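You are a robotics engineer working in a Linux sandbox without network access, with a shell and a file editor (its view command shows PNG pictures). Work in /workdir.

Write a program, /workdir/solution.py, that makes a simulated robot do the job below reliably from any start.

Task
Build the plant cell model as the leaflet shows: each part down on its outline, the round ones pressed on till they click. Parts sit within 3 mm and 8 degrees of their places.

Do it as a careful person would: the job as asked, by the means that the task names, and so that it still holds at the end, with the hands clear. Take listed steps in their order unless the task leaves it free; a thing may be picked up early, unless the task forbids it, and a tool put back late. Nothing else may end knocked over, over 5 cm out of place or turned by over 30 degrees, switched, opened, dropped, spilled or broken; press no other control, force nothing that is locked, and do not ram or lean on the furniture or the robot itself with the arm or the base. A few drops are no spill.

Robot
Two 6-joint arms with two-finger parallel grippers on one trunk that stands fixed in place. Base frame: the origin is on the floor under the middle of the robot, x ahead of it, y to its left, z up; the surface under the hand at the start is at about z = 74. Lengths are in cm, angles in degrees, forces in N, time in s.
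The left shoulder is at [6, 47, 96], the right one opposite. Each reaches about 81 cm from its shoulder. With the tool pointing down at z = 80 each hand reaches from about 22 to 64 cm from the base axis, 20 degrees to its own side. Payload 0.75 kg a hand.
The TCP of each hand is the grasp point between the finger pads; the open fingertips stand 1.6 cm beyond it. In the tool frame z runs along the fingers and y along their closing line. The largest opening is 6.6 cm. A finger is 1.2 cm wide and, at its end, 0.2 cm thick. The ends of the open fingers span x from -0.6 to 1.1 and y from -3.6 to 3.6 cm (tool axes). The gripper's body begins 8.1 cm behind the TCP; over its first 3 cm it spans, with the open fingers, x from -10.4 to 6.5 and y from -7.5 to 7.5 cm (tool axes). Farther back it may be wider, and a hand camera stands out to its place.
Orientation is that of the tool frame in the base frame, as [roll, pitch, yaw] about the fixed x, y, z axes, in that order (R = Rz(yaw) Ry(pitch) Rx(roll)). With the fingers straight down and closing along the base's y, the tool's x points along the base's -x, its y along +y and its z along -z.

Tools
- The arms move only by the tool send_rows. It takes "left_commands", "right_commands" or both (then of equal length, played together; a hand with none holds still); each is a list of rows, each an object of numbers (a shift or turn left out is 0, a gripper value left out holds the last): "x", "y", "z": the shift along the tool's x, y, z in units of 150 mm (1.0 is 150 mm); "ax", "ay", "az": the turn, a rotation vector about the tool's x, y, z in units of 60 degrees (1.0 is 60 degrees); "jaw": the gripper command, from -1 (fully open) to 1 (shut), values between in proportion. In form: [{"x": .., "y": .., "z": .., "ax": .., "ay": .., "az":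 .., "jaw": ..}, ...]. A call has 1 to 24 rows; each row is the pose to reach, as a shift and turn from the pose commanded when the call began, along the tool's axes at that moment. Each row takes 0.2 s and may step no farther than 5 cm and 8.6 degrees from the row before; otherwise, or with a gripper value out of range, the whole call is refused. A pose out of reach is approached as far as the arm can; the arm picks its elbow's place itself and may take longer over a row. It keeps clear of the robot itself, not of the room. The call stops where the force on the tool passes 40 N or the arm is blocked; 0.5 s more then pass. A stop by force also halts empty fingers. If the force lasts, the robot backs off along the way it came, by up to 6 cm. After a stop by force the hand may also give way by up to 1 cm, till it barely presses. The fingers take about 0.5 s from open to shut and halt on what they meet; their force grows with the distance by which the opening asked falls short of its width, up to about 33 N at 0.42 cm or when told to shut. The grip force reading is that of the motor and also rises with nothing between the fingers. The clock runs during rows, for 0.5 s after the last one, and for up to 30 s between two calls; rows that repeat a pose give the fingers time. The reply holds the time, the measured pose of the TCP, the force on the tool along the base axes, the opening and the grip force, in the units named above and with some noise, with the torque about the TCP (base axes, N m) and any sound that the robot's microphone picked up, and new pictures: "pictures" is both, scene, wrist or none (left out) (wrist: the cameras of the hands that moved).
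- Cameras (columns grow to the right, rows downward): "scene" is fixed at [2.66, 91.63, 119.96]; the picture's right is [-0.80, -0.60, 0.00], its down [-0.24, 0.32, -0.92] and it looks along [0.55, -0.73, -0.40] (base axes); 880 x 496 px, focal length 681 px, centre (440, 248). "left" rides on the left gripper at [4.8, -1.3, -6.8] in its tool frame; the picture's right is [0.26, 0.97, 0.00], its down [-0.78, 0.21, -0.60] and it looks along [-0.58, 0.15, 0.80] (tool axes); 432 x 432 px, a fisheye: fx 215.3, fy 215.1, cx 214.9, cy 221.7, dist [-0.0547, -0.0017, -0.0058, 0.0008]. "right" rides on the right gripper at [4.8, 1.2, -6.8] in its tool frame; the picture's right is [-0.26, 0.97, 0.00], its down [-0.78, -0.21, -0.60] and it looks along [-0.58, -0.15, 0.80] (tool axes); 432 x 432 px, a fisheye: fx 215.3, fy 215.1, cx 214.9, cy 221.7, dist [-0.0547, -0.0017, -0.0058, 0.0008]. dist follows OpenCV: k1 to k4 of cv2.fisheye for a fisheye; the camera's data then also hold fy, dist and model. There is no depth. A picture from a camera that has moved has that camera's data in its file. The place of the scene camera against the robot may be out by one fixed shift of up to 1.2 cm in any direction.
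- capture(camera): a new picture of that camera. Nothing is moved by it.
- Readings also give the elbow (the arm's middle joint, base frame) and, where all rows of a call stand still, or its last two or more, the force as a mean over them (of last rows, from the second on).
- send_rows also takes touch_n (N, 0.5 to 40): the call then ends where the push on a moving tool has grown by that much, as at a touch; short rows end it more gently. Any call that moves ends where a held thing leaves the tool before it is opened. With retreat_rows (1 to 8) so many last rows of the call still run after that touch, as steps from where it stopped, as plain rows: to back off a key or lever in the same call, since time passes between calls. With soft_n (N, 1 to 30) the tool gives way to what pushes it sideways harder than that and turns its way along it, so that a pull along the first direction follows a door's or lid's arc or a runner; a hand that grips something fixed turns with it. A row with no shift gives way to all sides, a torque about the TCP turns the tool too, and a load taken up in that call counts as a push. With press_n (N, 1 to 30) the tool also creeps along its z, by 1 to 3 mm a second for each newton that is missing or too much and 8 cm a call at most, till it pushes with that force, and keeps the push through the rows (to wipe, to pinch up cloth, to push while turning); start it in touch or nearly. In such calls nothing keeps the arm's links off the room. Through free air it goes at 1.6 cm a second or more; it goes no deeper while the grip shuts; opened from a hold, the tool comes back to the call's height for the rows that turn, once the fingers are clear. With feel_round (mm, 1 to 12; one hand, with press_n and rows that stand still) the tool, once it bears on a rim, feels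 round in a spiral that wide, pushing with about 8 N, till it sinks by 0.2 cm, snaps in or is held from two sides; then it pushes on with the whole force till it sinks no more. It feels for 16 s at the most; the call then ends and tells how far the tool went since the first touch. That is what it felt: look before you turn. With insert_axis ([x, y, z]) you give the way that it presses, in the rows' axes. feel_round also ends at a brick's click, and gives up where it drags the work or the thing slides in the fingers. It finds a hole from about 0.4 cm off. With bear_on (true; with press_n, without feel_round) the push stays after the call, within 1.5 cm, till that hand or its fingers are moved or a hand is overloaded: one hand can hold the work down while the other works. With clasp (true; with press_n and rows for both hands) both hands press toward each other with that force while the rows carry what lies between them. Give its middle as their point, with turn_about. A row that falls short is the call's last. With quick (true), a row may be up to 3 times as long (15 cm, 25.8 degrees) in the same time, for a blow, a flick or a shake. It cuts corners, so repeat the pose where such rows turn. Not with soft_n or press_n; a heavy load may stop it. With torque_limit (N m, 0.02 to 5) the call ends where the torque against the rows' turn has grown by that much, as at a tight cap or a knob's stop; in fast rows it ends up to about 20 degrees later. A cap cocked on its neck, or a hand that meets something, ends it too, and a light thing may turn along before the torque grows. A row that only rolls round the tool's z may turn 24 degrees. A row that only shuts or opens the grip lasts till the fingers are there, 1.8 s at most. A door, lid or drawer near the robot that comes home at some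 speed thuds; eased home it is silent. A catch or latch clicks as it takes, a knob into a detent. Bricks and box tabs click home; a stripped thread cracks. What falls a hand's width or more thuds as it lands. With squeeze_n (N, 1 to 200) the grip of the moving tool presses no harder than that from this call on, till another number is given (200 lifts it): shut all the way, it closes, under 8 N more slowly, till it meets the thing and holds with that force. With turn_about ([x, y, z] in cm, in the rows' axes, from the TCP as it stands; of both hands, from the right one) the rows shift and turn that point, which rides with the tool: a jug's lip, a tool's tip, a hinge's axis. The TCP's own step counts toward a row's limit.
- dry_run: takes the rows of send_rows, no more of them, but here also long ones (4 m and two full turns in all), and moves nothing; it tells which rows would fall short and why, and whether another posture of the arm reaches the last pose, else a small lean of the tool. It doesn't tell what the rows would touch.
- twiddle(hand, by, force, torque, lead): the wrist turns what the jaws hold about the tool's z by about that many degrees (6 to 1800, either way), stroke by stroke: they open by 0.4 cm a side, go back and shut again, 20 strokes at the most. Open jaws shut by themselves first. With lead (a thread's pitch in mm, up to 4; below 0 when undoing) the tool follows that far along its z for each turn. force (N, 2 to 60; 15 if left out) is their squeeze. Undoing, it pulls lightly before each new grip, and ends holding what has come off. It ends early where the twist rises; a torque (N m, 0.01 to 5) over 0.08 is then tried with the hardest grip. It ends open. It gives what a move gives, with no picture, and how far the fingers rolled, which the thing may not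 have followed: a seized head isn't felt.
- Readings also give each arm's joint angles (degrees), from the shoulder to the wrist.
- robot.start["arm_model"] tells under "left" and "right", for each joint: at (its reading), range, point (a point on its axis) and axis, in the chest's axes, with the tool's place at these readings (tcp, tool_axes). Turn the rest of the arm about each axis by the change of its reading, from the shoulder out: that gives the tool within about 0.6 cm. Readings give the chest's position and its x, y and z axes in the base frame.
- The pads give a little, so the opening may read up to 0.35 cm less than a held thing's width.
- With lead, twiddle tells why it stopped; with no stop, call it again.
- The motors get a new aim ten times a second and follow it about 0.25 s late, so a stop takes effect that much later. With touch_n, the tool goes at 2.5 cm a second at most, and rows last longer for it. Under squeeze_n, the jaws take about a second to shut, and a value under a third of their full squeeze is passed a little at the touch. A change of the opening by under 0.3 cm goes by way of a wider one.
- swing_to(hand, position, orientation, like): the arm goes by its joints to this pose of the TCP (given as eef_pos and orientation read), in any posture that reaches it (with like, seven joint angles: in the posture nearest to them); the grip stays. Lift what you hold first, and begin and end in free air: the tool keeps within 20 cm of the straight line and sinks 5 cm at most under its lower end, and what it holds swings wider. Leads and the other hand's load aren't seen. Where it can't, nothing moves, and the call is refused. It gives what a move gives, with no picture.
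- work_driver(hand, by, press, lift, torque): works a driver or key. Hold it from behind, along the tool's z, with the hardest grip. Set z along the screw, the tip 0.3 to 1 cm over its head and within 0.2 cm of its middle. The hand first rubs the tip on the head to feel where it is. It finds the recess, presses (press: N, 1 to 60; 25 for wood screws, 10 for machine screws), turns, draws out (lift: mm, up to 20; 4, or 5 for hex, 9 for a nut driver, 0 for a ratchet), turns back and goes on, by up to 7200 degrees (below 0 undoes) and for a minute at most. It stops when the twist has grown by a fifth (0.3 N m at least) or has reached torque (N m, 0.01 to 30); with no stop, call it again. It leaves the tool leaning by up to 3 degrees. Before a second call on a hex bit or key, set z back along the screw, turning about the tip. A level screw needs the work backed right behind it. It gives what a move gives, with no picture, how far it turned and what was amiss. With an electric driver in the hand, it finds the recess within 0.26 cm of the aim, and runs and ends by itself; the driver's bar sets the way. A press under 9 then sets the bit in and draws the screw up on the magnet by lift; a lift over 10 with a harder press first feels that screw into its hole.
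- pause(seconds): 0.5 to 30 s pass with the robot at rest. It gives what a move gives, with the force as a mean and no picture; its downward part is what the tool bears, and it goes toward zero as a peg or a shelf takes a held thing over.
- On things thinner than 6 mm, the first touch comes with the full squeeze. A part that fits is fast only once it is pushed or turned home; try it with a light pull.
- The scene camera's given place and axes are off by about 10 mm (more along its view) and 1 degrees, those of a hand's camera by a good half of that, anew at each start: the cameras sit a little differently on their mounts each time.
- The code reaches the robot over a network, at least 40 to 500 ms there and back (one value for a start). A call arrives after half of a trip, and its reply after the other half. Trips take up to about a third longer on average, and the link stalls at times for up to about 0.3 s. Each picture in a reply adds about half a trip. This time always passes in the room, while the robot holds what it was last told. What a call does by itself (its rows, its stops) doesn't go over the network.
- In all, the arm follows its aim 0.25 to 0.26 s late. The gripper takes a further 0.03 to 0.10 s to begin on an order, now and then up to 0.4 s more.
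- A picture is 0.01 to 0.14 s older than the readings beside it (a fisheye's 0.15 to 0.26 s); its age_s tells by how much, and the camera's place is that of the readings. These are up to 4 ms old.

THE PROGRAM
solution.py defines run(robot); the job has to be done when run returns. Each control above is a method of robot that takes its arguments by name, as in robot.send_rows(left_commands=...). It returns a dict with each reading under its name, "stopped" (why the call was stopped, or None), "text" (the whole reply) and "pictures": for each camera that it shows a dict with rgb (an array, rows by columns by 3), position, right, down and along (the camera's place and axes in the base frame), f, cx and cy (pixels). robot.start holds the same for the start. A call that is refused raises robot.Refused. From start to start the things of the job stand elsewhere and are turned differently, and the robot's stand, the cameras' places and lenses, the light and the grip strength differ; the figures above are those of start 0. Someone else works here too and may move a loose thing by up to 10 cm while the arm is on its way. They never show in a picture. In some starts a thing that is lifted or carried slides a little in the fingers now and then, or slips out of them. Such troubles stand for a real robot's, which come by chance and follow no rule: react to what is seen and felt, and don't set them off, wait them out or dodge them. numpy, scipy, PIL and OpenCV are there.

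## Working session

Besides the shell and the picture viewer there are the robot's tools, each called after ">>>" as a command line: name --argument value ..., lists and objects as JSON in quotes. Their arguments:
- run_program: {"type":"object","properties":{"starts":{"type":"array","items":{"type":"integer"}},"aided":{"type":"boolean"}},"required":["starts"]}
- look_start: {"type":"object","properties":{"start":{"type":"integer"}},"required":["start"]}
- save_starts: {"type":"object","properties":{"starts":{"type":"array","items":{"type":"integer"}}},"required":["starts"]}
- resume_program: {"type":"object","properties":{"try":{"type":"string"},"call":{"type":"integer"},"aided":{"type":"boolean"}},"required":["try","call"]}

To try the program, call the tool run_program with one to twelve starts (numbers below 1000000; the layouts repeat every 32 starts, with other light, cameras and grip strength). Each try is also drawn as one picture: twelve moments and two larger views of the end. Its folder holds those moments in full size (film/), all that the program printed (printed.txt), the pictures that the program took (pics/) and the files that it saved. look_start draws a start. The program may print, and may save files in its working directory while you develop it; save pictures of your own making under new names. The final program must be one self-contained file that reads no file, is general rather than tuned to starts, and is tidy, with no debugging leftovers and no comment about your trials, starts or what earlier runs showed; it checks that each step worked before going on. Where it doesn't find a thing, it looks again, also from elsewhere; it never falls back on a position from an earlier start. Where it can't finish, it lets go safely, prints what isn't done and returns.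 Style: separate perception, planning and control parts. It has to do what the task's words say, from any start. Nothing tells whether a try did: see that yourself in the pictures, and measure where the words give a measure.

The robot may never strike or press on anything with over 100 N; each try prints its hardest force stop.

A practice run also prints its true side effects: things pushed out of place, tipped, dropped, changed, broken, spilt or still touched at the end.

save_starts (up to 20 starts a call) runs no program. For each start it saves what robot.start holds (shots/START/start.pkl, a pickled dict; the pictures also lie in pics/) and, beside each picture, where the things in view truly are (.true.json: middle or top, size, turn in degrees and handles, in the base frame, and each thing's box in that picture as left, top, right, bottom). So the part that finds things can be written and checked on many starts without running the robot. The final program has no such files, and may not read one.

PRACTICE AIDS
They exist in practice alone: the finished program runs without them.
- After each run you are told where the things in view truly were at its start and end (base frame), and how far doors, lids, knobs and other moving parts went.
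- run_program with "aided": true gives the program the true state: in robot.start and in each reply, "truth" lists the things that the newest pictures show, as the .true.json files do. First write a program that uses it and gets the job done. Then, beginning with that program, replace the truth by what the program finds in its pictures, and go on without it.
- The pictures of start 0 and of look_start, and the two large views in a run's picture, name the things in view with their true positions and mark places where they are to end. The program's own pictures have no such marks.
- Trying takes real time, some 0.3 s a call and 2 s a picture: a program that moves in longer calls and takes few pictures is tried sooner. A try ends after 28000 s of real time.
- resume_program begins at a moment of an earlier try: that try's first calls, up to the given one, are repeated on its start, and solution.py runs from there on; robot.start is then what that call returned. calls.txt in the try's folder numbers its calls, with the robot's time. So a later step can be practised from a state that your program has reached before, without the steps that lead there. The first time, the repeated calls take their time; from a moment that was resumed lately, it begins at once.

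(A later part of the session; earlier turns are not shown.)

View /workdir/v/a.png

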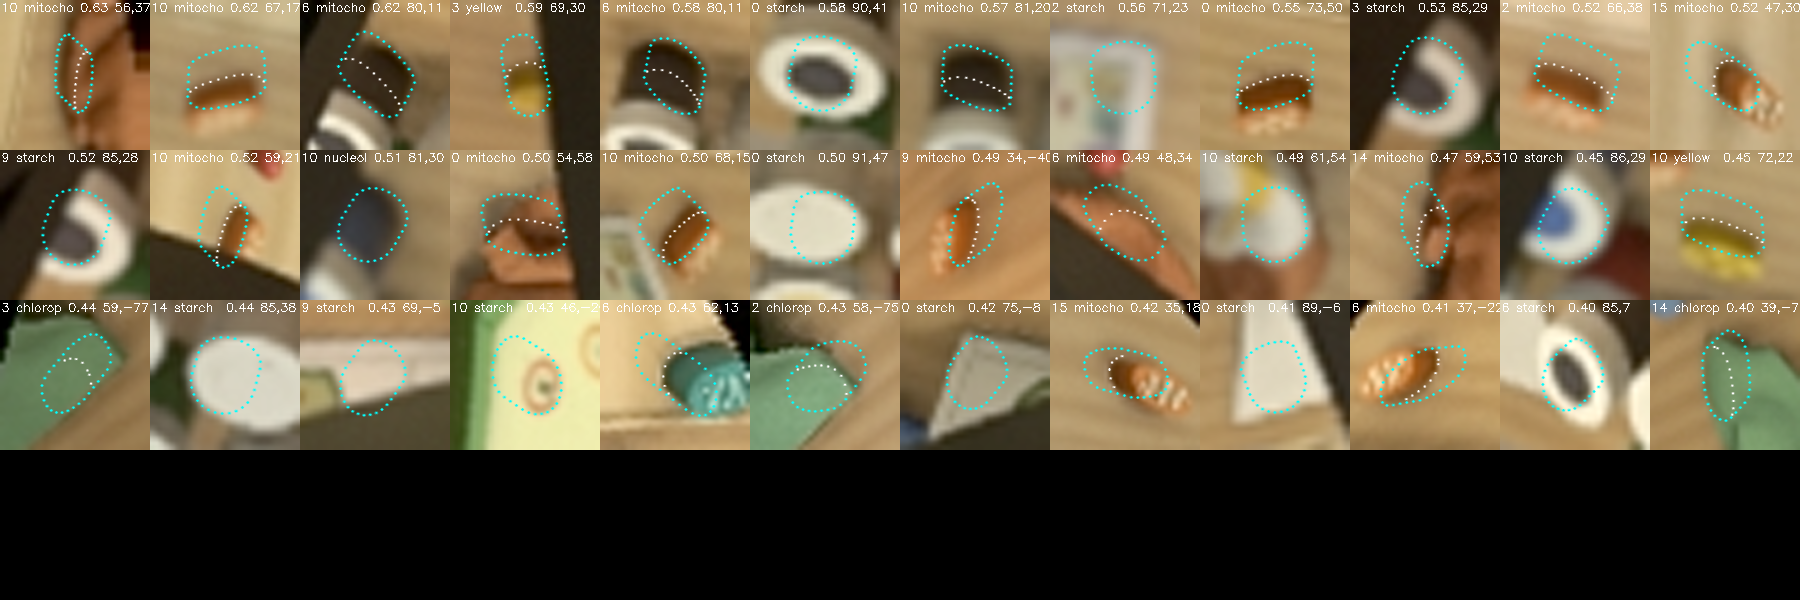

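```bash
cd /workdir; wc -l src/*.py dev/*.py; cat src/00_head.py src/10_kit.py src/20_geom.py
```

```text
    11 src/00_head.py
    75 src/10_kit.py
   105 src/20_geom.py
   176 src/30_view.py
   132 src/32_base.py
   105 src/34_part.py
   112 src/36_find.py
   136 src/50_kin.py
   124 src/70_arm.py
    78 dev/ba.py
    96 dev/ba2.py
    45 dev/col.py
    18 dev/devlib.py
    23 dev/e1.py
    28 dev/e2.py
    50 dev/e3.py
    56 dev/e4.py
    55 dev/fing.py
    30 dev/g0.py
    25 dev/lay.py
    19 dev/load.py
    10 dev/mont.py
    12 dev/p1.py
    36 dev/p2.py
    13 dev/p3.py
    24 dev/p4.py
    20 dev/p5.py
    25 dev/show.py
    15 dev/t1.py
    27 dev/t2.py
    27 dev/t3.py
    21 dev/t4.py
    82 dev/xlib.py
  1811 total
"""Builds the plant cell model. Lengths are in cm, angles in degrees, forces in N."""
import itertools
from dataclasses import dataclass, field

import cv2
import numpy as np
from scipy.ndimage import gaussian_filter1d, uniform_filter1d
from scipy.optimize import least_squares, linear_sum_assignment
from scipy.spatial.transform import Rotation


# ======================================================================
# The kit, as the leaflet shows it
# ======================================================================

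@dataclass(frozen=True)
class Kind:
    """A kind of part. Its tint (redness and blueness against wood) runs from deep to pale with the glare on it."""
    name: str
    length: float
    width: float
    height: float
    dome: float
    ink: tuple
    deep: tuple
    pale: tuple
    brightness: tuple = (-1.6, 1.0)

    @property
    def round(self):
        return self.length == self.width

    @property
    def power(self):
        return 2.0 if self.round else 2.55


STARCH = Kind("starch grain", 2.2, 2.2, 2.04, 1.05, (225, 222, 195), (-0.12, 0.18), (-0.19, 0.29), (-0.4, 1.0))
VESICLE = Kind("vesicle", 1.6, 1.6, 1.84, 0.73, (175, 55, 40), (0.8, -0.05), (0.66, 0.15))
YELLOW = Kind("yellow reticulum", 4.4, 1.9, 1.73, 0, (220, 185, 55), (0.03, -1.0), (-0.02, -0.28))
TEAL = Kind("teal reticulum", 5.7, 2.2, 1.79, 0, (45, 120, 110), (-0.85, 0.26), (-0.52, 0.27))
GOLGI = Kind("golgi body", 4.7, 2.7, 1.8, 0, (210, 115, 130), (0.33, 0.43), (0.13, 0.44))
MITO = Kind("mitochondrion", 3.3, 1.7, 1.72, 0, (215, 125, 45), (0.42, -0.62), (0.07, 0.04))
CHLORO = Kind("chloroplast", 4.0, 2.1, 1.72, 0, (70, 135, 50), (-0.8, -0.45), (-0.45, 0.04))
NUCLEUS = Kind("nucleus", 5.0, 5.0, 2.2, 0, (110, 65, 125), (0.12, 0.75), (-0.04, 0.57))
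NUCLEOLUS = Kind("nucleolus", 1.8, 1.8, 1.76, 0.82, (30, 25, 35), (0.02, 0.16), (-0.05, 0.37), (-2.5, -0.6))
VACUOLE = Kind("vacuole", 9.6, 5.2, 2.57, 0, (85, 140, 180), (-0.62, 0.56), (-0.42, 0.45))
KINDS = (STARCH, VESICLE, YELLOW, TEAL, GOLGI, MITO, CHLORO, NUCLEUS, NUCLEOLUS, VACUOLE)


@dataclass(frozen=True)
class Slot:
    """A part's place in the frame of the cell base's floor."""
    step: int
    kind: Kind
    x: float
    y: float
    yaw: float = 0.0
    z: float = 0.0

    @property
    def pose(self):
        return level_frame(self.x, self.y, self.z, self.yaw)


SLOTS = (
    Slot(2, STARCH, -3.6, 3.6), Slot(2, VESICLE, -3.4, -4.2), Slot(2, VESICLE, 11.0, -5.5),
    Slot(3, YELLOW, -6.6, -7.7), Slot(3, TEAL, -8.8, -3.6, -8),
    Slot(4, GOLGI, 0.8, -6.6, 10),
    Slot(5, MITO, -10.0, 7.2, 30), Slot(5, MITO, 1.8, 6.4, 20), Slot(5, MITO, 7.2, -6.8, -12),
    Slot(6, CHLORO, -4.2, 7.5, 8), Slot(6, CHLORO, 7.8, 6.6, -15), Slot(6, CHLORO, 11.3, 0.0, 90),
    Slot(7, NUCLEUS, -8.6, 1.8),
    Slot(8, NUCLEOLUS, -8.6, 1.8, z=NUCLEUS.height),
    Slot(9, VACUOLE, 3.2, 0.0),
)

BASE_HALF = (15.0, 11.0)
BASE_CORNER = 3.05
RIM_WIDTH = 0.91
RIM_HEIGHT = 0.59
FLOOR_HEIGHT = 2.0
FLOOR_COLOUR = np.array([212.0, 210.0, 145.0])
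TABLE_Z = 74.0
FLOOR_Z = TABLE_Z + FLOOR_HEIGHT


# ======================================================================
# Geometry
# ======================================================================

def turn(vector):
    """Rotation matrix of a rotation vector in degrees."""
    return cv2.Rodrigues(np.radians(np.asarray(vector, float)))[0]


def turn_of(matrix):
    """Rotation vector, in degrees, of a rotation matrix."""
    return Rotation.from_matrix(matrix[:3, :3]).as_rotvec(degrees=True)


def frame(place=(0, 0, 0), axes=None):
    pose = np.eye(4)
    pose[:3, 3] = place
    if axes is not None:
        pose[:3, :3] = axes
    return pose


def level_frame(x, y, z, yaw):
    return frame((x, y, z), turn((0, 0, yaw)))


def twist(step):
    """Pose of six numbers: a shift and a rotation vector."""
    return frame(step[:3], turn(step[3:]))


def twist_of(pose):
    return np.r_[pose[:3, 3], turn_of(pose)]


def inverse(pose):
    return frame(-pose[:3, 3] @ pose[:3, :3], pose[:3, :3].T)


def carry(pose, points):
    return np.asarray(points, float) @ pose[:3, :3].T + pose[:3, 3]


def shifted(pose, shift):
    return frame(pose[:3, 3] + shift, pose[:3, :3])


def unit(vectors):
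    return vectors / (np.linalg.norm(vectors, axis=-1, keepdims=True) + 1e-12)


def wrap(angle, period=360.0):
    return (angle + period / 2) % period - period / 2


def bearing(vector):
    return float(np.degrees(np.arctan2(vector[1], vector[0])))


def yaw_of(pose):
    return bearing(pose[:2, 0])


def lean_of(pose):
    return float(np.degrees(np.arccos(np.clip(pose[2, 2], -1, 1))))


def heading_vector(heading):
    return np.array([np.cos(np.radians(heading)), np.sin(np.radians(heading)), 0.0])


def tool_axes(heading, tilt=0.0):
    """Fingers down, camera looking toward heading; a tilt points the fingers that way too."""
    return turn((0, 0, heading)) @ turn((0, -tilt, 0)) @ np.diag([-1.0, 1.0, -1.0])


def oval(half_length, half_width, power, count):
    """Evenly spaced points and unit tangents of a superellipse, counter-clockwise."""
    angle = np.linspace(0, 2 * np.pi, 720, endpoint=False)
    c, s = np.cos(angle), np.sin(angle)
    radius = (abs(c) ** power + abs(s) ** power) ** (-1 / power)
    points = np.c_[half_length * radius * c, half_width * radius * s, 0 * c]
    along = np.r_[0, np.cumsum(np.linalg.norm(np.diff(points, axis=0), axis=1))]
    index = np.searchsorted(along, np.linspace(0, along[-1], count, endpoint=False))
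    return points[index], unit(points[(index + 1) % 720] - points[index - 1])


def octagon(half_length, half_width, corner):
    a, b, c = half_length, half_width, corner
    return np.array([[a, b - c], [a - c, b], [c - a, b], [-a, b - c],
                     [-a, c - b], [c - a, -b], [a - c, -b], [a, c - b]])


def lattice(reach, step, axes):
    """Shifts on a grid spanned by the given axes."""
    steps = np.arange(-round(reach / step), round(reach / step) + 1) * step
    return np.stack(np.meshgrid(*[steps] * len(axes)), -1).reshape(-1, len(axes)) @ np.asarray(axes, float)


def off_base(base, points):
    """How far outside the cell base's edge each point is, seen from above; below 0 within it."""
    x, y = np.moveaxis(abs(carry(inverse(base), points)[..., :2]) - BASE_HALF, -1, 0)
    return np.maximum(np.maximum(x, y), (x + y + BASE_CORNER) / np.sqrt(2))
```

```bash
cd /workdir; cat src/30_view.py src/32_base.py
```

```text
# ======================================================================
# Perception: pictures
# ======================================================================

class Lens:
    """A hand camera's fisheye, between camera axes and pixels."""

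    def __init__(self, picture):
        self.focal = np.array([picture["f"], picture.get("fy", picture["f"])])
        self.centre = np.array([picture["cx"], picture["cy"]])
        self.dist = np.asarray(picture["dist"], float)
        self.height, self.width = picture["rgb"].shape[:2]
        columns, rows = np.meshgrid(np.arange(self.width), np.arange(self.height))
        self.all_rays = self.rays(np.stack([columns, rows], -1)).astype(np.float32)
        self.field = self.in_field(np.stack([columns, rows], -1))

    def in_field(self, pixels):
        return np.hypot(pixels[..., 0] - self.width / 2, pixels[..., 1] - self.height / 2) < self.width / 2 - 7

    def _stretch(self, angle):
        square, k = angle * angle, self.dist
        return 1 + square * (k[0] + square * (k[1] + square * (k[2] + square * k[3])))

    def pixels(self, points):
        across = np.hypot(points[..., 0], points[..., 1]) + 1e-12
        angle = np.minimum(np.arctan2(across, points[..., 2]), 1.7)
        return points[..., :2] * (angle * self._stretch(angle) / across)[..., None] * self.focal + self.centre

    def rays(self, pixels):
        flat = (np.asarray(pixels, float) - self.centre) / self.focal
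        radius = np.linalg.norm(flat, axis=-1) + 1e-12
        angle = radius
        for _ in range(8):
            angle = np.minimum(radius / self._stretch(angle), 1.7)
        return np.concatenate([flat * (np.sin(angle) / radius)[..., None], np.cos(angle)[..., None]], -1)


class Fingers:
    """The two wedge-shaped fingers as a hand's camera sees them."""

    TIP = 1.6
    PAD_MIDDLE = 0.28

    def __init__(self, mount, gap):
        self.mount, self.gap = mount, gap

    def hide(self, points, margin=0.08):
        """Whether a finger is in front of each point given in the camera's axes."""
        normals = np.array([[0, 0, 1], [-1, 0, 0.36], [1, 0, 0.2], [0, -1, -0.1], [0, 1, 0.44]], np.float32)
        bounds = self.TIP * normals[:, 2] + (0, 0.17, 0.82, -self.gap / 2, self.gap / 2 + 0.18) + margin
        hidden = False
        for side in (1, -1):
            faces = normals * (1, side, 1)
            room = (bounds - faces @ self.mount[:3, 3]).astype(np.float32)
            rate = points @ (faces @ self.mount[:3, :3]).T.astype(np.float32) + 1e-9
            enter = np.where(rate < 0, room / rate, 0).max(-1)
            leave = np.where(rate > 0, room / rate, 1).min(-1)
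            hidden = hidden | (np.maximum(enter, 0) < np.minimum(leave, 1))
        return hidden


class View:
    """One picture of a hand's camera, with the best known pose of that camera."""

    WOOD = np.array([0.23, -0.42, 4.75], np.float32)
    FLOOR_TINT = np.array([-0.2, 0.07, 0.3], np.float32)

    def __init__(self, rgb, lens, pose, fingers):
        self.rgb = rgb.astype(np.float32)
        self.log = np.log(self.rgb + 8)
        self.lens, self.pose, self.fingers = lens, pose, fingers
        self.clear = lens.field & ~fingers.hide(30 * lens.all_rays)
        self.tint = self._tint()
        self.grain = self._grain()

    def _tint(self):
        """Each pixel's redness, blueness and brightness against the wood, whatever the camera's white balance."""
        red, green, blue = np.moveaxis(self.log, -1, 0)
        tint = np.stack([red - green, blue - green, self.log.mean(-1)], -1) - self.WOOD
        ground = tint[::3, ::3][self.clear[::3, ::3]]
        misses = np.vstack([ground, ground - self.FLOOR_TINT])
        cast = np.zeros(3, np.float32)
        for spread in (0.1, 0.07, 0.05, 0.05):
            weights = np.exp(-0.5 * np.square((misses - cast) / (spread, 1.5 * spread, 0.5)).sum(1)) + 1e-9
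            cast = (weights @ misses / weights.sum()).astype(np.float32)
        return tint - cast

    def _grain(self):
        """The edges' directions as vectors at twice their angle, about 1 long on any clear edge."""
        smooth = cv2.GaussianBlur(self.log, (0, 0), 0.9)
        right, down = (cv2.Sobel(smooth, cv2.CV_32F, *order, scale=0.125) for order in ((1, 0), (0, 1)))
        right, down = (slope - 0.55 * slope.mean(-1, keepdims=True) for slope in (right, down))
        xx, xy, yy = (right * right).sum(-1), (right * down).sum(-1), (down * down).sum(-1)
        return np.stack([xx - yy, 2 * xy], -1) / (xx + yy + 0.022 ** 2)[..., None]

    def edginess(self, pixels, normals):
        """From -1 to 1: how plainly an edge with that normal runs through each pixel."""
        grain = sample(self.grain, pixels.reshape(-1, pixels.shape[-2], 2)).reshape(pixels.shape)
        return grain[..., 0] * (normals[:, 0] ** 2 - normals[:, 1] ** 2) + grain[..., 1] * 2 * normals.prod(1)

    def pixels(self, points):
        return self.lens.pixels(carry(inverse(self.pose), points))

    def on_plane(self, pixels, height):
        rays = self.lens.rays(pixels) @ self.pose[:3, :3].T
        return self.pose[:3, 3] + rays * ((height - self.pose[2, 3]) / np.minimum(rays[..., 2], -1e-3))[..., None]

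    def is_clear(self, pixels):
        index = np.round(pixels).astype(int)
        return self.clear[np.clip(index[..., 1], 0, self.lens.height - 1),
                          np.clip(index[..., 0], 0, self.lens.width - 1)]

    def from_above(self, image, points):
        """One of the view's images at a grid of points in the room, and where they are seen."""
        pixels = self.pixels(points)
        return sample(image, pixels), self.is_clear(pixels)


def level_grid(middle, half, height, scale):
    """Points of a level square, scale to the cm: columns run along x, rows along y."""
    steps = np.arange(-round(half * scale), round(half * scale) + 1) / scale
    x, y = np.meshgrid(middle[0] + steps, middle[1] + steps)
    return np.stack([x, y, np.full_like(x, height)], -1)


def sample(image, pixels):
    pixels = pixels.astype(np.float32)
    return cv2.remap(image, pixels[..., 0], pixels[..., 1], cv2.INTER_LINEAR, borderMode=cv2.BORDER_REPLICATE)


def profiles(image, pixels, normals, offsets):
    """Picture values along each normal, averaged over three parallel lines."""
    lines = pixels[:, None] + offsets[None, :, None] * normals[:, None]
    sideways = np.c_[-normals[:, 1], normals[:, 0]][:, None]
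    return sum(sample(image, lines + k * sideways) for k in (-1, 0, 1)) / 3


def peak_near(response, index):
    """Sub-sample place of the maximum of each row next to index."""
    rows = np.arange(len(index))
    index = np.clip(index, 3, response.shape[1] - 4)
    index = index - 2 + np.argmax(np.stack([response[rows, index + k] for k in range(-2, 3)], 1), 1)
    before, here, after = (response[rows, index + k] for k in (-1, 0, 1))
    return index + np.clip(0.5 * (before - after) / np.minimum(before - 2 * here + after, -1e-9), -1, 1)


def edge_normals(lens, pose, points, tangents):
    """Pixels of a model's edge points and the edges' normals in the picture."""
    pixels = lens.pixels(carry(pose, points))
    along = unit(lens.pixels(carry(pose, points + 0.01 * tangents)) - pixels)
    return pixels, np.c_[-along[:, 1], along[:, 0]]


def edge_gradients(lens, pose, points, normals):
    """Pixels of model points, and how they move along their normals with a twist of the model."""
    seen = carry(pose, points)
    pixels = lens.pixels(seen)
    slope = np.stack([((lens.pixels(seen + 1e-3 * axis) - pixels) * normals).sum(1) * 1e3
                      for axis in pose[:3, :3].T], 1)
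    return pixels, np.c_[slope, np.radians(np.cross(points, slope))]


def fit_edges(lens, pose, points, normals, found, scale, guess, spread, weights=1.0):
    """Robustly fits a model's pose in the camera to found edge pixels, held to a guess within a spread."""
    prior = np.diag(1 / np.square(spread))
    information, misses = prior, np.zeros(0)
    for _ in range(4 if len(points) else 0):
        pixels, jacobian = edge_gradients(lens, pose, points, normals)
        misses = ((found - pixels) * normals).sum(1)
        trust = weights / (1 + np.square(misses / scale)) ** 2 / scale ** 2
        information = jacobian.T @ (jacobian * trust[:, None]) + prior
        pull = jacobian.T @ (trust * misses) + prior @ twist_of(inverse(pose) @ guess)
        pose = pose @ twist(np.linalg.solve(information, pull))
    return pose, misses, information


# ======================================================================
# Perception: the cell base
# ======================================================================

@dataclass
class BaseFit:
    pose: np.ndarray
    outline_hits: int
    outline_share: float
    rim_hits: int
    rim_share: float
    information: np.ndarray

    @property
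    def good(self):
        return self.rim_hits >= 25 and self.rim_share > 0.45 and self.rim_hits + self.outline_hits >= 60


class BaseTracker:
    """Finds the cell base's pose in a camera from its printed outlines and its rim."""

    OUTER, INNER_TOP, INNER_FOOT = range(3)

    def __init__(self):
        points, tangents, inks, owners = [], [], [], []
        for number, slot in enumerate(SLOTS):
            if slot.z == 0:
                kind = slot.kind
                ring, along = oval(kind.length / 2 + 0.018, kind.width / 2 + 0.02, kind.power,
                                   int(6 * (kind.length + kind.width)))
                points.append(carry(slot.pose, ring))
                tangents.append(along @ slot.pose[:3, :3].T)
                inks += [self._ink_filter(kind.ink)] * len(ring)
                owners += [number] * len(ring)
        self.outline, self.outline_tangents = np.vstack(points), np.vstack(tangents)
        self.inks, self.owners = np.array(inks, np.float32), np.array(owners)
        self.outer = octagon(*BASE_HALF, BASE_CORNER)
        self.inner = octagon(BASE_HALF[0] - RIM_WIDTH, BASE_HALF[1] - RIM_WIDTH, BASE_CORNER - 0.586 * RIM_WIDTH)
        rim = []
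        for edge, (corners, z) in enumerate([(self.outer, RIM_HEIGHT), (self.inner, RIM_HEIGHT), (self.inner, 0)]):
            for a, b in zip(corners, np.roll(corners, -1, 0)):
                count = int(np.linalg.norm(b - a) * 1.5)
                rim += [[*(a + (b - a) * k / (count + 1)), z, *unit(b - a), 0, edge] for k in range(1, count + 1)]
        rim = np.array(rim)
        self.rim, self.rim_tangents, self.rim_edges = rim[:, :3], rim[:, 3:6], rim[:, 6]
        self.rim_outward = np.cross(self.rim_tangents, (0, 0, 1))

    @staticmethod
    def _ink_filter(ink):
        contrast = np.log(np.array(ink) + 8) - np.log(FLOOR_COLOUR + 8)
        weights = contrast - 0.84 * contrast.mean()
        return weights / (weights @ contrast)

    def _outline_edges(self, view, pose, reach, covered):
        eye = inverse(pose)[:3, 3]
        sharp = eye[2] / np.square(self.outline - eye).sum(1) * view.lens.focal[0] > 4.5
        pixels, normals = edge_normals(view.lens, pose, self.outline, self.outline_tangents)
        use = sharp & ~np.isin(self.owners, covered) & view.is_clear(pixels)
        if not use.any():
            return self.outline[use], normals[use], pixels[use], 0
        pixels, normals, side = pixels[use], normals[use], 9
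        offsets = np.arange(-reach - 5, reach + 5.1, 0.5)
        values = profiles(view.log, pixels, normals, offsets)
        ink = gaussian_filter1d(np.einsum("nsc,nc->ns", values, self.inks[use]), 1.5, axis=1)
        rise, fall = (ink[:, side:-side] - other for other in (ink[:, :-2 * side], ink[:, 2 * side:]))
        index, rows = np.minimum(rise, fall).argmax(1), np.arange(len(pixels))
        flanks = np.minimum(values[rows, index], values[rows, index + 2 * side])
        seen = (np.minimum(rise, fall)[rows, index] > 0.2) & (flanks[:, 1] > np.log(60))
        found = pixels + (offsets[side] + 0.5 * peak_near(rise + fall, index))[:, None] * normals
        return self.outline[use][seen], normals[seen], found[seen], len(pixels)

    def _rim_edges(self, view, pose, reach):
        eye = inverse(pose)[:3, 3]
        within = ((eye - self.rim) * self.rim_outward).sum(1) < 0
        pixels, normals = edge_normals(view.lens, pose, self.rim, self.rim_tangents)
        outward = view.lens.pixels(carry(pose, self.rim + 0.01 * self.rim_outward)) - pixels
        normals *= np.sign((outward * normals).sum(1))[:, None]
        use = np.where(self.rim_edges == self.INNER_TOP, ~within, within) & view.is_clear(pixels)
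        if not use.any():
            return self.rim[use], normals[use], pixels[use], 0
        pixels, normals, side = pixels[use], normals[use], 7
        outer = (self.rim_edges[use] == self.OUTER)[:, None]
        offsets = np.arange(-reach - 5, reach + 5.1, 0.5)
        values = profiles(view.rgb, pixels, normals, offsets)
        step = gaussian_filter1d(np.where(outer, values[..., 0] - 0.8 * values[..., 1], -values[..., 0]), 2, 1, 1)
        before, after = np.roll(values, side, 1), np.roll(values, -side, 1)
        green, other = np.where(outer[..., None], before, after), np.where(outer[..., None], after, before)
        warmth = other[..., 0] / (other[..., 1] + 1)
        fits = ((green[..., 1] > 1.05 * green[..., 0]) & (green[..., 1] > 1.25 * green[..., 2]) & (other[..., 0] > 60)
                & np.where(outer, warmth > 1.12, (abs(warmth - 1) < 0.13) & (other[..., 0] > 1.5 * green[..., 0])))
        index = (step * fits)[:, side:-side].argmax(1) + side
        seen = (step * fits)[np.arange(len(index)), index] > 1.5
        found = pixels + (offsets[0] + 0.5 * peak_near(step, index))[:, None] * normals
        return self.rim[use][seen], normals[seen], found[seen], len(pixels)

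    def fit(self, view, guess, covered=(), rough=False):
        """Refines a guess of the base's pose in the camera; covered lists the slots that hold their parts."""
        pose = guess
        for reach in (30, 20, 12, 7, 4, 3) if rough else (10, 6, 4, 3):
            rim = self._rim_edges(view, pose, reach)
            lines = self._outline_edges(view, pose, min(reach, 7), list(covered))
            weights = np.r_[np.full(len(rim[0]), 0.5), np.full(len(lines[0]), float(reach <= 7))]
            points, normals, found = (np.vstack(pair) for pair in zip(rim[:3], lines[:3]))
            pose, misses, information = fit_edges(view.lens, pose, points, normals, found, reach / 3.5, guess,
                                                  (2, 2, 1, 4, 4, 8), weights)
        rim_hits, line_hits = (int((abs(part) < 1.0).sum()) for part in np.split(misses, [len(rim[0])]))
        return BaseFit(pose, line_hits, line_hits / max(lines[3], 1), rim_hits, rim_hits / max(rim[3], 1), information)

    def search(self, view, middle, floor_z):
        """Rough level poses of the base within 32 cm of middle, from its pale floor in a green rim."""
        scale, half = 2.0, 52.0
        top, seen = view.from_above(view.rgb, level_grid(middle, half, floor_z, scale))
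        red, green, blue = np.moveaxis(top + 1, -1, 0)
        pale = seen & (abs(red / green - 1) < 0.12) & (blue / green > 0.5) & (blue / green < 0.8) & (green > 90)
        rim = seen & (green > 1.2 * red) & (green > 1.3 * blue)
        other = seen & ~pale & ~rim
        best = (-np.inf,)
        for yaw in range(0, 180, 5):
            masks = []
            for corners in (self.inner, self.outer * 1.03, self.outer * 1.15):
                masks.append(np.zeros((85, 85), np.float32))
                polygon = corners @ turn((0, 0, yaw))[:2, :2].T * scale + 42
                cv2.fillConvexPoly(masks[-1], np.round(polygon * 16).astype(np.int32), 1.0, shift=4)
            floor, wall, outside = masks[0], masks[1] - masks[0], masks[2] - masks[1]
            score = sum(cv2.matchTemplate(mask.astype(np.float32), gain, cv2.TM_CCORR) for mask, gain in
                        ((pale, floor - wall - 2 * outside), (rim, 3 * wall), (other, -0.5 * floor - wall)))
            _, value, _, place = cv2.minMaxLoc(score)
            best = max(best, (value, yaw, place))
        x, y = np.asarray(middle[:2]) + (np.array(best[2]) + 42) / scale - half
        return [level_frame(x, y, floor_z, best[1] + flip) for flip in (0, 180)]
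```

```bash
cd /workdir; cat src/34_part.py src/36_find.py
```

```text
# ======================================================================
# Perception: the parts
# ======================================================================

@dataclass
class PartFit:
    """A part's pose in the camera; support is the share of its visible outline that lies on edges."""
    pose: np.ndarray
    support: float
    hits: int
    information: np.ndarray


class Shape:
    """A part's convex body, with its foot in the plane z = 0, and its outline in pictures."""

    RING = 48
    BEVEL = 0.12

    def __init__(self, kind):
        self.kind = kind
        facets = 0.98 if kind.round else 0.997
        a, b, top = facets * kind.length / 2, facets * kind.width / 2, kind.height
        if kind.dome:
            slope = np.radians(np.arange(0, 90, 9))
            levels = [(0, 0), *zip(a * (1 - np.cos(slope)), top - kind.dome * (1 - np.sin(slope)))]
        else:
            levels = [(0, 0), (0, top - self.BEVEL), (self.BEVEL, top)]
        rings = [oval(a - inset, b - inset, kind.power, self.RING) for inset, _ in levels]
        self.cloud = np.vstack([ring + (0, 0, z) for (ring, _), (_, z) in zip(rings, levels)])
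        self.shoulder, self.shoulder_tangents = self.cloud[self.RING:2 * self.RING], rings[1][1]

    def outline(self, pose, count=64):
        """Points and tangents of the silhouette, for a pose in the camera."""
        seen = carry(pose, self.cloud)
        ahead = unit(seen.mean(0))
        across = unit(np.cross(ahead, (0, 1, 0.01)))
        flat = np.c_[seen @ across, seen @ np.cross(ahead, across)] / np.maximum(seen @ ahead, 0.1)[:, None]
        hull = cv2.convexHull(flat.astype(np.float32), returnPoints=False)[:, 0]
        hull = np.r_[hull, hull[0]]
        along = np.r_[0, np.cumsum(np.linalg.norm(np.diff(flat[hull], axis=0), axis=1))]
        marks = np.linspace(0, along[-1], count, endpoint=False)
        points = np.stack([np.interp(marks, along, column) for column in self.cloud[hull].T], 1)
        return points, unit(np.roll(points, -1, 0) - np.roll(points, 1, 0))

    def crease(self, pose):
        """The stretch of a flat top's edge that lies inside the silhouette."""
        sight = unit(inverse(pose)[:3, 3] - self.shoulder)
        facing = (sight * np.cross(self.shoulder_tangents, (0, 0, 1))).sum(1) > 0.2
        use = facing & (sight[:, 2] > 0.2) & (self.kind.dome == 0)
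        return self.shoulder[use], self.shoulder_tangents[use]

    def _edge_model(self, view, pose, foot):
        """The visible edges' points, pixels and normals; without foot, a flat part's lower edges are left out."""
        points, tangents = (np.vstack(pair) for pair in zip(self.outline(pose), self.crease(pose)))
        pixels, normals = edge_normals(view.lens, pose, points, tangents)
        use = view.lens.in_field(pixels) & ~view.fingers.hide(carry(pose, points))
        if not foot and not self.kind.dome:
            use &= points[:, 2] > 0.5
        return points[use], pixels[use], normals[use]

    def search(self, view, poses, shifts, foot=True):
        """Of all the poses in the camera, each with all the shifts, the one whose edges match best."""
        best, best_score = poses[0], -np.inf
        for pose in poses:
            points, tangents = (np.vstack(pair) for pair in zip(self.outline(pose, 40), self.crease(pose)))
            weights = np.where(points[:, 2] > 0.5, 1.0, 0.5 * (foot or self.kind.dome > 0))
            pixels = view.lens.pixels(carry(pose, points) + shifts[:, None])
            match = view.edginess(pixels, edge_normals(view.lens, pose, points, tangents)[1])
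            scores = np.where(view.is_clear(pixels), match, 0.3) @ weights / weights.sum()
            if scores.max() > best_score:
                best, best_score = shifted(pose, shifts[scores.argmax()]), scores.max()
        return best, best_score

    def fit(self, view, guess, spread, start=None, foot=True):
        """Refines a pose in the camera that is good to a few pixels, held to the guess within a spread."""
        pose = guess if start is None else start
        for reach in (3.5, 2.5, 1.5, 1.5):
            points, pixels, normals = self._edge_model(view, pose, foot)
            if len(points) < 8:
                return PartFit(pose, 0.0, 0, np.diag(1 / np.square(spread)))
            offsets = np.arange(-reach - 3, reach + 3.1, 0.5)
            steepness = np.linalg.norm(gaussian_filter1d(profiles(view.rgb, pixels, normals, offsets), 1.5, 1, 1), axis=2)
            match = view.edginess(pixels + offsets[:, None, None] * normals, normals).T
            merit = np.sqrt(steepness) * np.maximum(match, 0) * np.exp(-0.3 * np.square(offsets / reach))
            index = merit[:, 6:-6].argmax(1) + 6
            found = pixels + (offsets[0] + 0.5 * peak_near(steepness, index))[:, None] * normals
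            plainness = np.clip(match[np.arange(len(index)), index], 0, 1)
            pose, misses, information = fit_edges(view.lens, pose, points, normals, found, reach / 2.2, guess, spread,
                                                  plainness ** 2)
        clear = view.is_clear(pixels)
        hits = int((clear & (plainness > 0.3) & (abs(misses) < 1.0)).sum())
        return PartFit(pose, hits / max(clear.sum(), 20), hits, information)

    def tints(self, view, pose):
        """The tints at points spread within the silhouette."""
        pixels = view.lens.pixels(carry(pose, self.outline(pose, 24)[0]))
        middle = pixels.mean(0)
        within = middle + (pixels - middle) * np.array([0.25, 0.5, 0.65, 0.8])[:, None, None]
        return sample(view.tint, within)[view.is_clear(within)]


SHAPES = {kind: Shape(kind) for kind in KINDS}


@dataclass(eq=False)
class Part:
    """A loose part, with the pose of its foot in the room and how sure that sighting is."""
    kind: Kind
    pose: np.ndarray
    sureness: float = 1.0

    @property
    def middle(self):
        return carry(self.pose, (0, 0, self.kind.height / 2))

    @property
    def upright(self):
        return lean_of(self.pose) < 8


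def tint_miss(kind, tints):
    """How far tints are from those that a kind of part shows."""
    span = np.subtract(kind.deep, kind.pale)
    rest = tints[..., :2] - kind.pale
    rest = rest - np.clip(rest @ span / (span @ span), 0, 1)[..., None] * span
    shade = tints[..., 2] - np.clip(tints[..., 2], *kind.brightness)
    return np.sqrt(np.square(rest).sum(-1) + np.square(0.4 * shade))


def is_wood(tints):
    """Wood keeps its hue in shade and glare, which only deepen or pale it."""
    paleness = tints[..., 1]
    return ((abs(tints[..., 0] + 0.4 * paleness) < 0.085) & (paleness > -0.25) & (paleness < 0.17)
            & (tints[..., 2] > -1.0))


def is_floor(tints):
    return (np.linalg.norm(tints[..., :2] - View.FLOOR_TINT[:2], axis=-1) < 0.13) & (tints[..., 2] > -1.0)


class PartFinder:
    """Finds the loose parts in one view: spots of their colour first, then their outline round each spot."""

    SCALE = 3.0

    def __init__(self, view, base):
        self.view, self.base = view, base
        eye = view.pose[:3, 3]
        self.grid = level_grid(eye, max(1.45 * (eye[2] - TABLE_Z), 20), TABLE_Z + 1.5, self.SCALE)
        on_base = off_base(base, self.grid) < 0
        self.grid[on_base, 2] += FLOOR_HEIGHT
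        self.tint, self.seen = view.from_above(view.tint, self.grid)

    def _blurred(self, radius):
        weight = self.seen.astype(np.float32)
        total, count = (cv2.GaussianBlur(image, (0, 0), radius * self.SCALE)
                        for image in (self.tint * weight[..., None], weight))
        return total / np.maximum(count, 1e-3)[..., None]

    def spots(self, kind, most=8):
        inner, outer = self._blurred(0.22 * kind.width), self._blurred(0.7 * kind.width + 0.5)
        wanted = np.r_[np.add(kind.deep, kind.pale) / 2, 0.12 * sum(kind.brightness) * (kind.dome > 0)]
        contrast = ((inner - outer) @ unit(wanted) * (tint_miss(kind, inner) < 0.2) * self.seen).astype(np.float32)
        size = 2 * int(kind.length * self.SCALE / 2) + 1
        peaks = (contrast >= cv2.dilate(contrast, np.ones((size, size)))) & (contrast > 0.12 * np.linalg.norm(wanted))
        return self.grid[peaks][np.argsort(-contrast[peaks])[:most]]

    def _surround(self, shape, pose):
        """The share of bare ground round an outline."""
        view = self.view
        pixels = view.lens.pixels(carry(pose, shape.outline(pose, 24)[0]))
        per_cm = view.lens.focal[0] / np.linalg.norm(pose[:3, 3])
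        ring = pixels + unit(pixels - pixels.mean(0)) * per_cm * np.array([0.6, 1.0])[:, None, None]
        tints = sample(view.tint, ring)[view.is_clear(ring)]
        near_base = off_base(self.base, (view.pose @ pose)[:3, 3]) < 1
        return (is_wood(tints) | (is_floor(tints) & near_base)).sum() / max(len(tints), 12)

    def examine(self, kind, spot, rests=(np.eye(3),)):
        """The part of that kind that best fits round a spot, in one of the given ways of resting."""
        view, shape = self.view, SHAPES[kind]
        ground = FLOOR_Z if off_base(self.base, spot) < 0 else TABLE_Z + 0.3
        into_camera, poses = inverse(view.pose), []
        for rest in rests:
            turns = [0] if kind.round and rest[2, 2] > 0.9 else range(0, 180 if rest[2, 2] > 0.9 else 360, 12)
            for yaw in turns:
                axes = turn((0, 0, yaw)) @ rest
                place = np.r_[spot[:2] - axes[:2, 2] * kind.height / 2, ground - (shape.cloud @ axes[2]).min()]
                poses.append(into_camera @ frame(place, axes))
        step = max(0.17, 2 * np.linalg.norm(poses[0][:3, 3]) / view.lens.focal[0])
        rough, score = shape.search(view, poses, lattice(0.9 + 0.12 * kind.length, step, view.pose[:2, :3]))
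        if score < 0.3:
            return None
        upright = lean_of(view.pose @ rough) < 1
        fit = shape.fit(view, rough, (0.6, 0.6, 0.35, 0.3, 0.3, 8) if upright else (0.4, 0.4, 0.4, 5, 5, 5))
        tints = shape.tints(view, fit.pose)
        if len(tints) < 40:
            return None
        misses = {other: tint_miss(other, tints.mean(0)) for other in KINDS}
        colour = np.exp(-np.square(misses[kind] / 0.16)) * (misses[kind] < min(misses.values()) + 0.04)
        return Part(kind, view.pose @ fit.pose, fit.support * colour * min(self._surround(shape, fit.pose) / 0.6, 1))

    def find(self, kinds, least=0.5):
        parts = [self.examine(kind, spot) for kind in kinds for spot in self.spots(kind)]
        return distinct([part for part in parts if part and part.sureness >= least])


def distinct(parts):
    """The surest of the sightings at each place."""
    kept = []
    for part in sorted(parts, key=lambda part: -part.sureness):
        if all(np.linalg.norm((part.middle - other.middle)[:2]) > 0.5 * (part.kind.width + other.kind.width)
               for other in kept):
            kept.append(part)
    return kept
```

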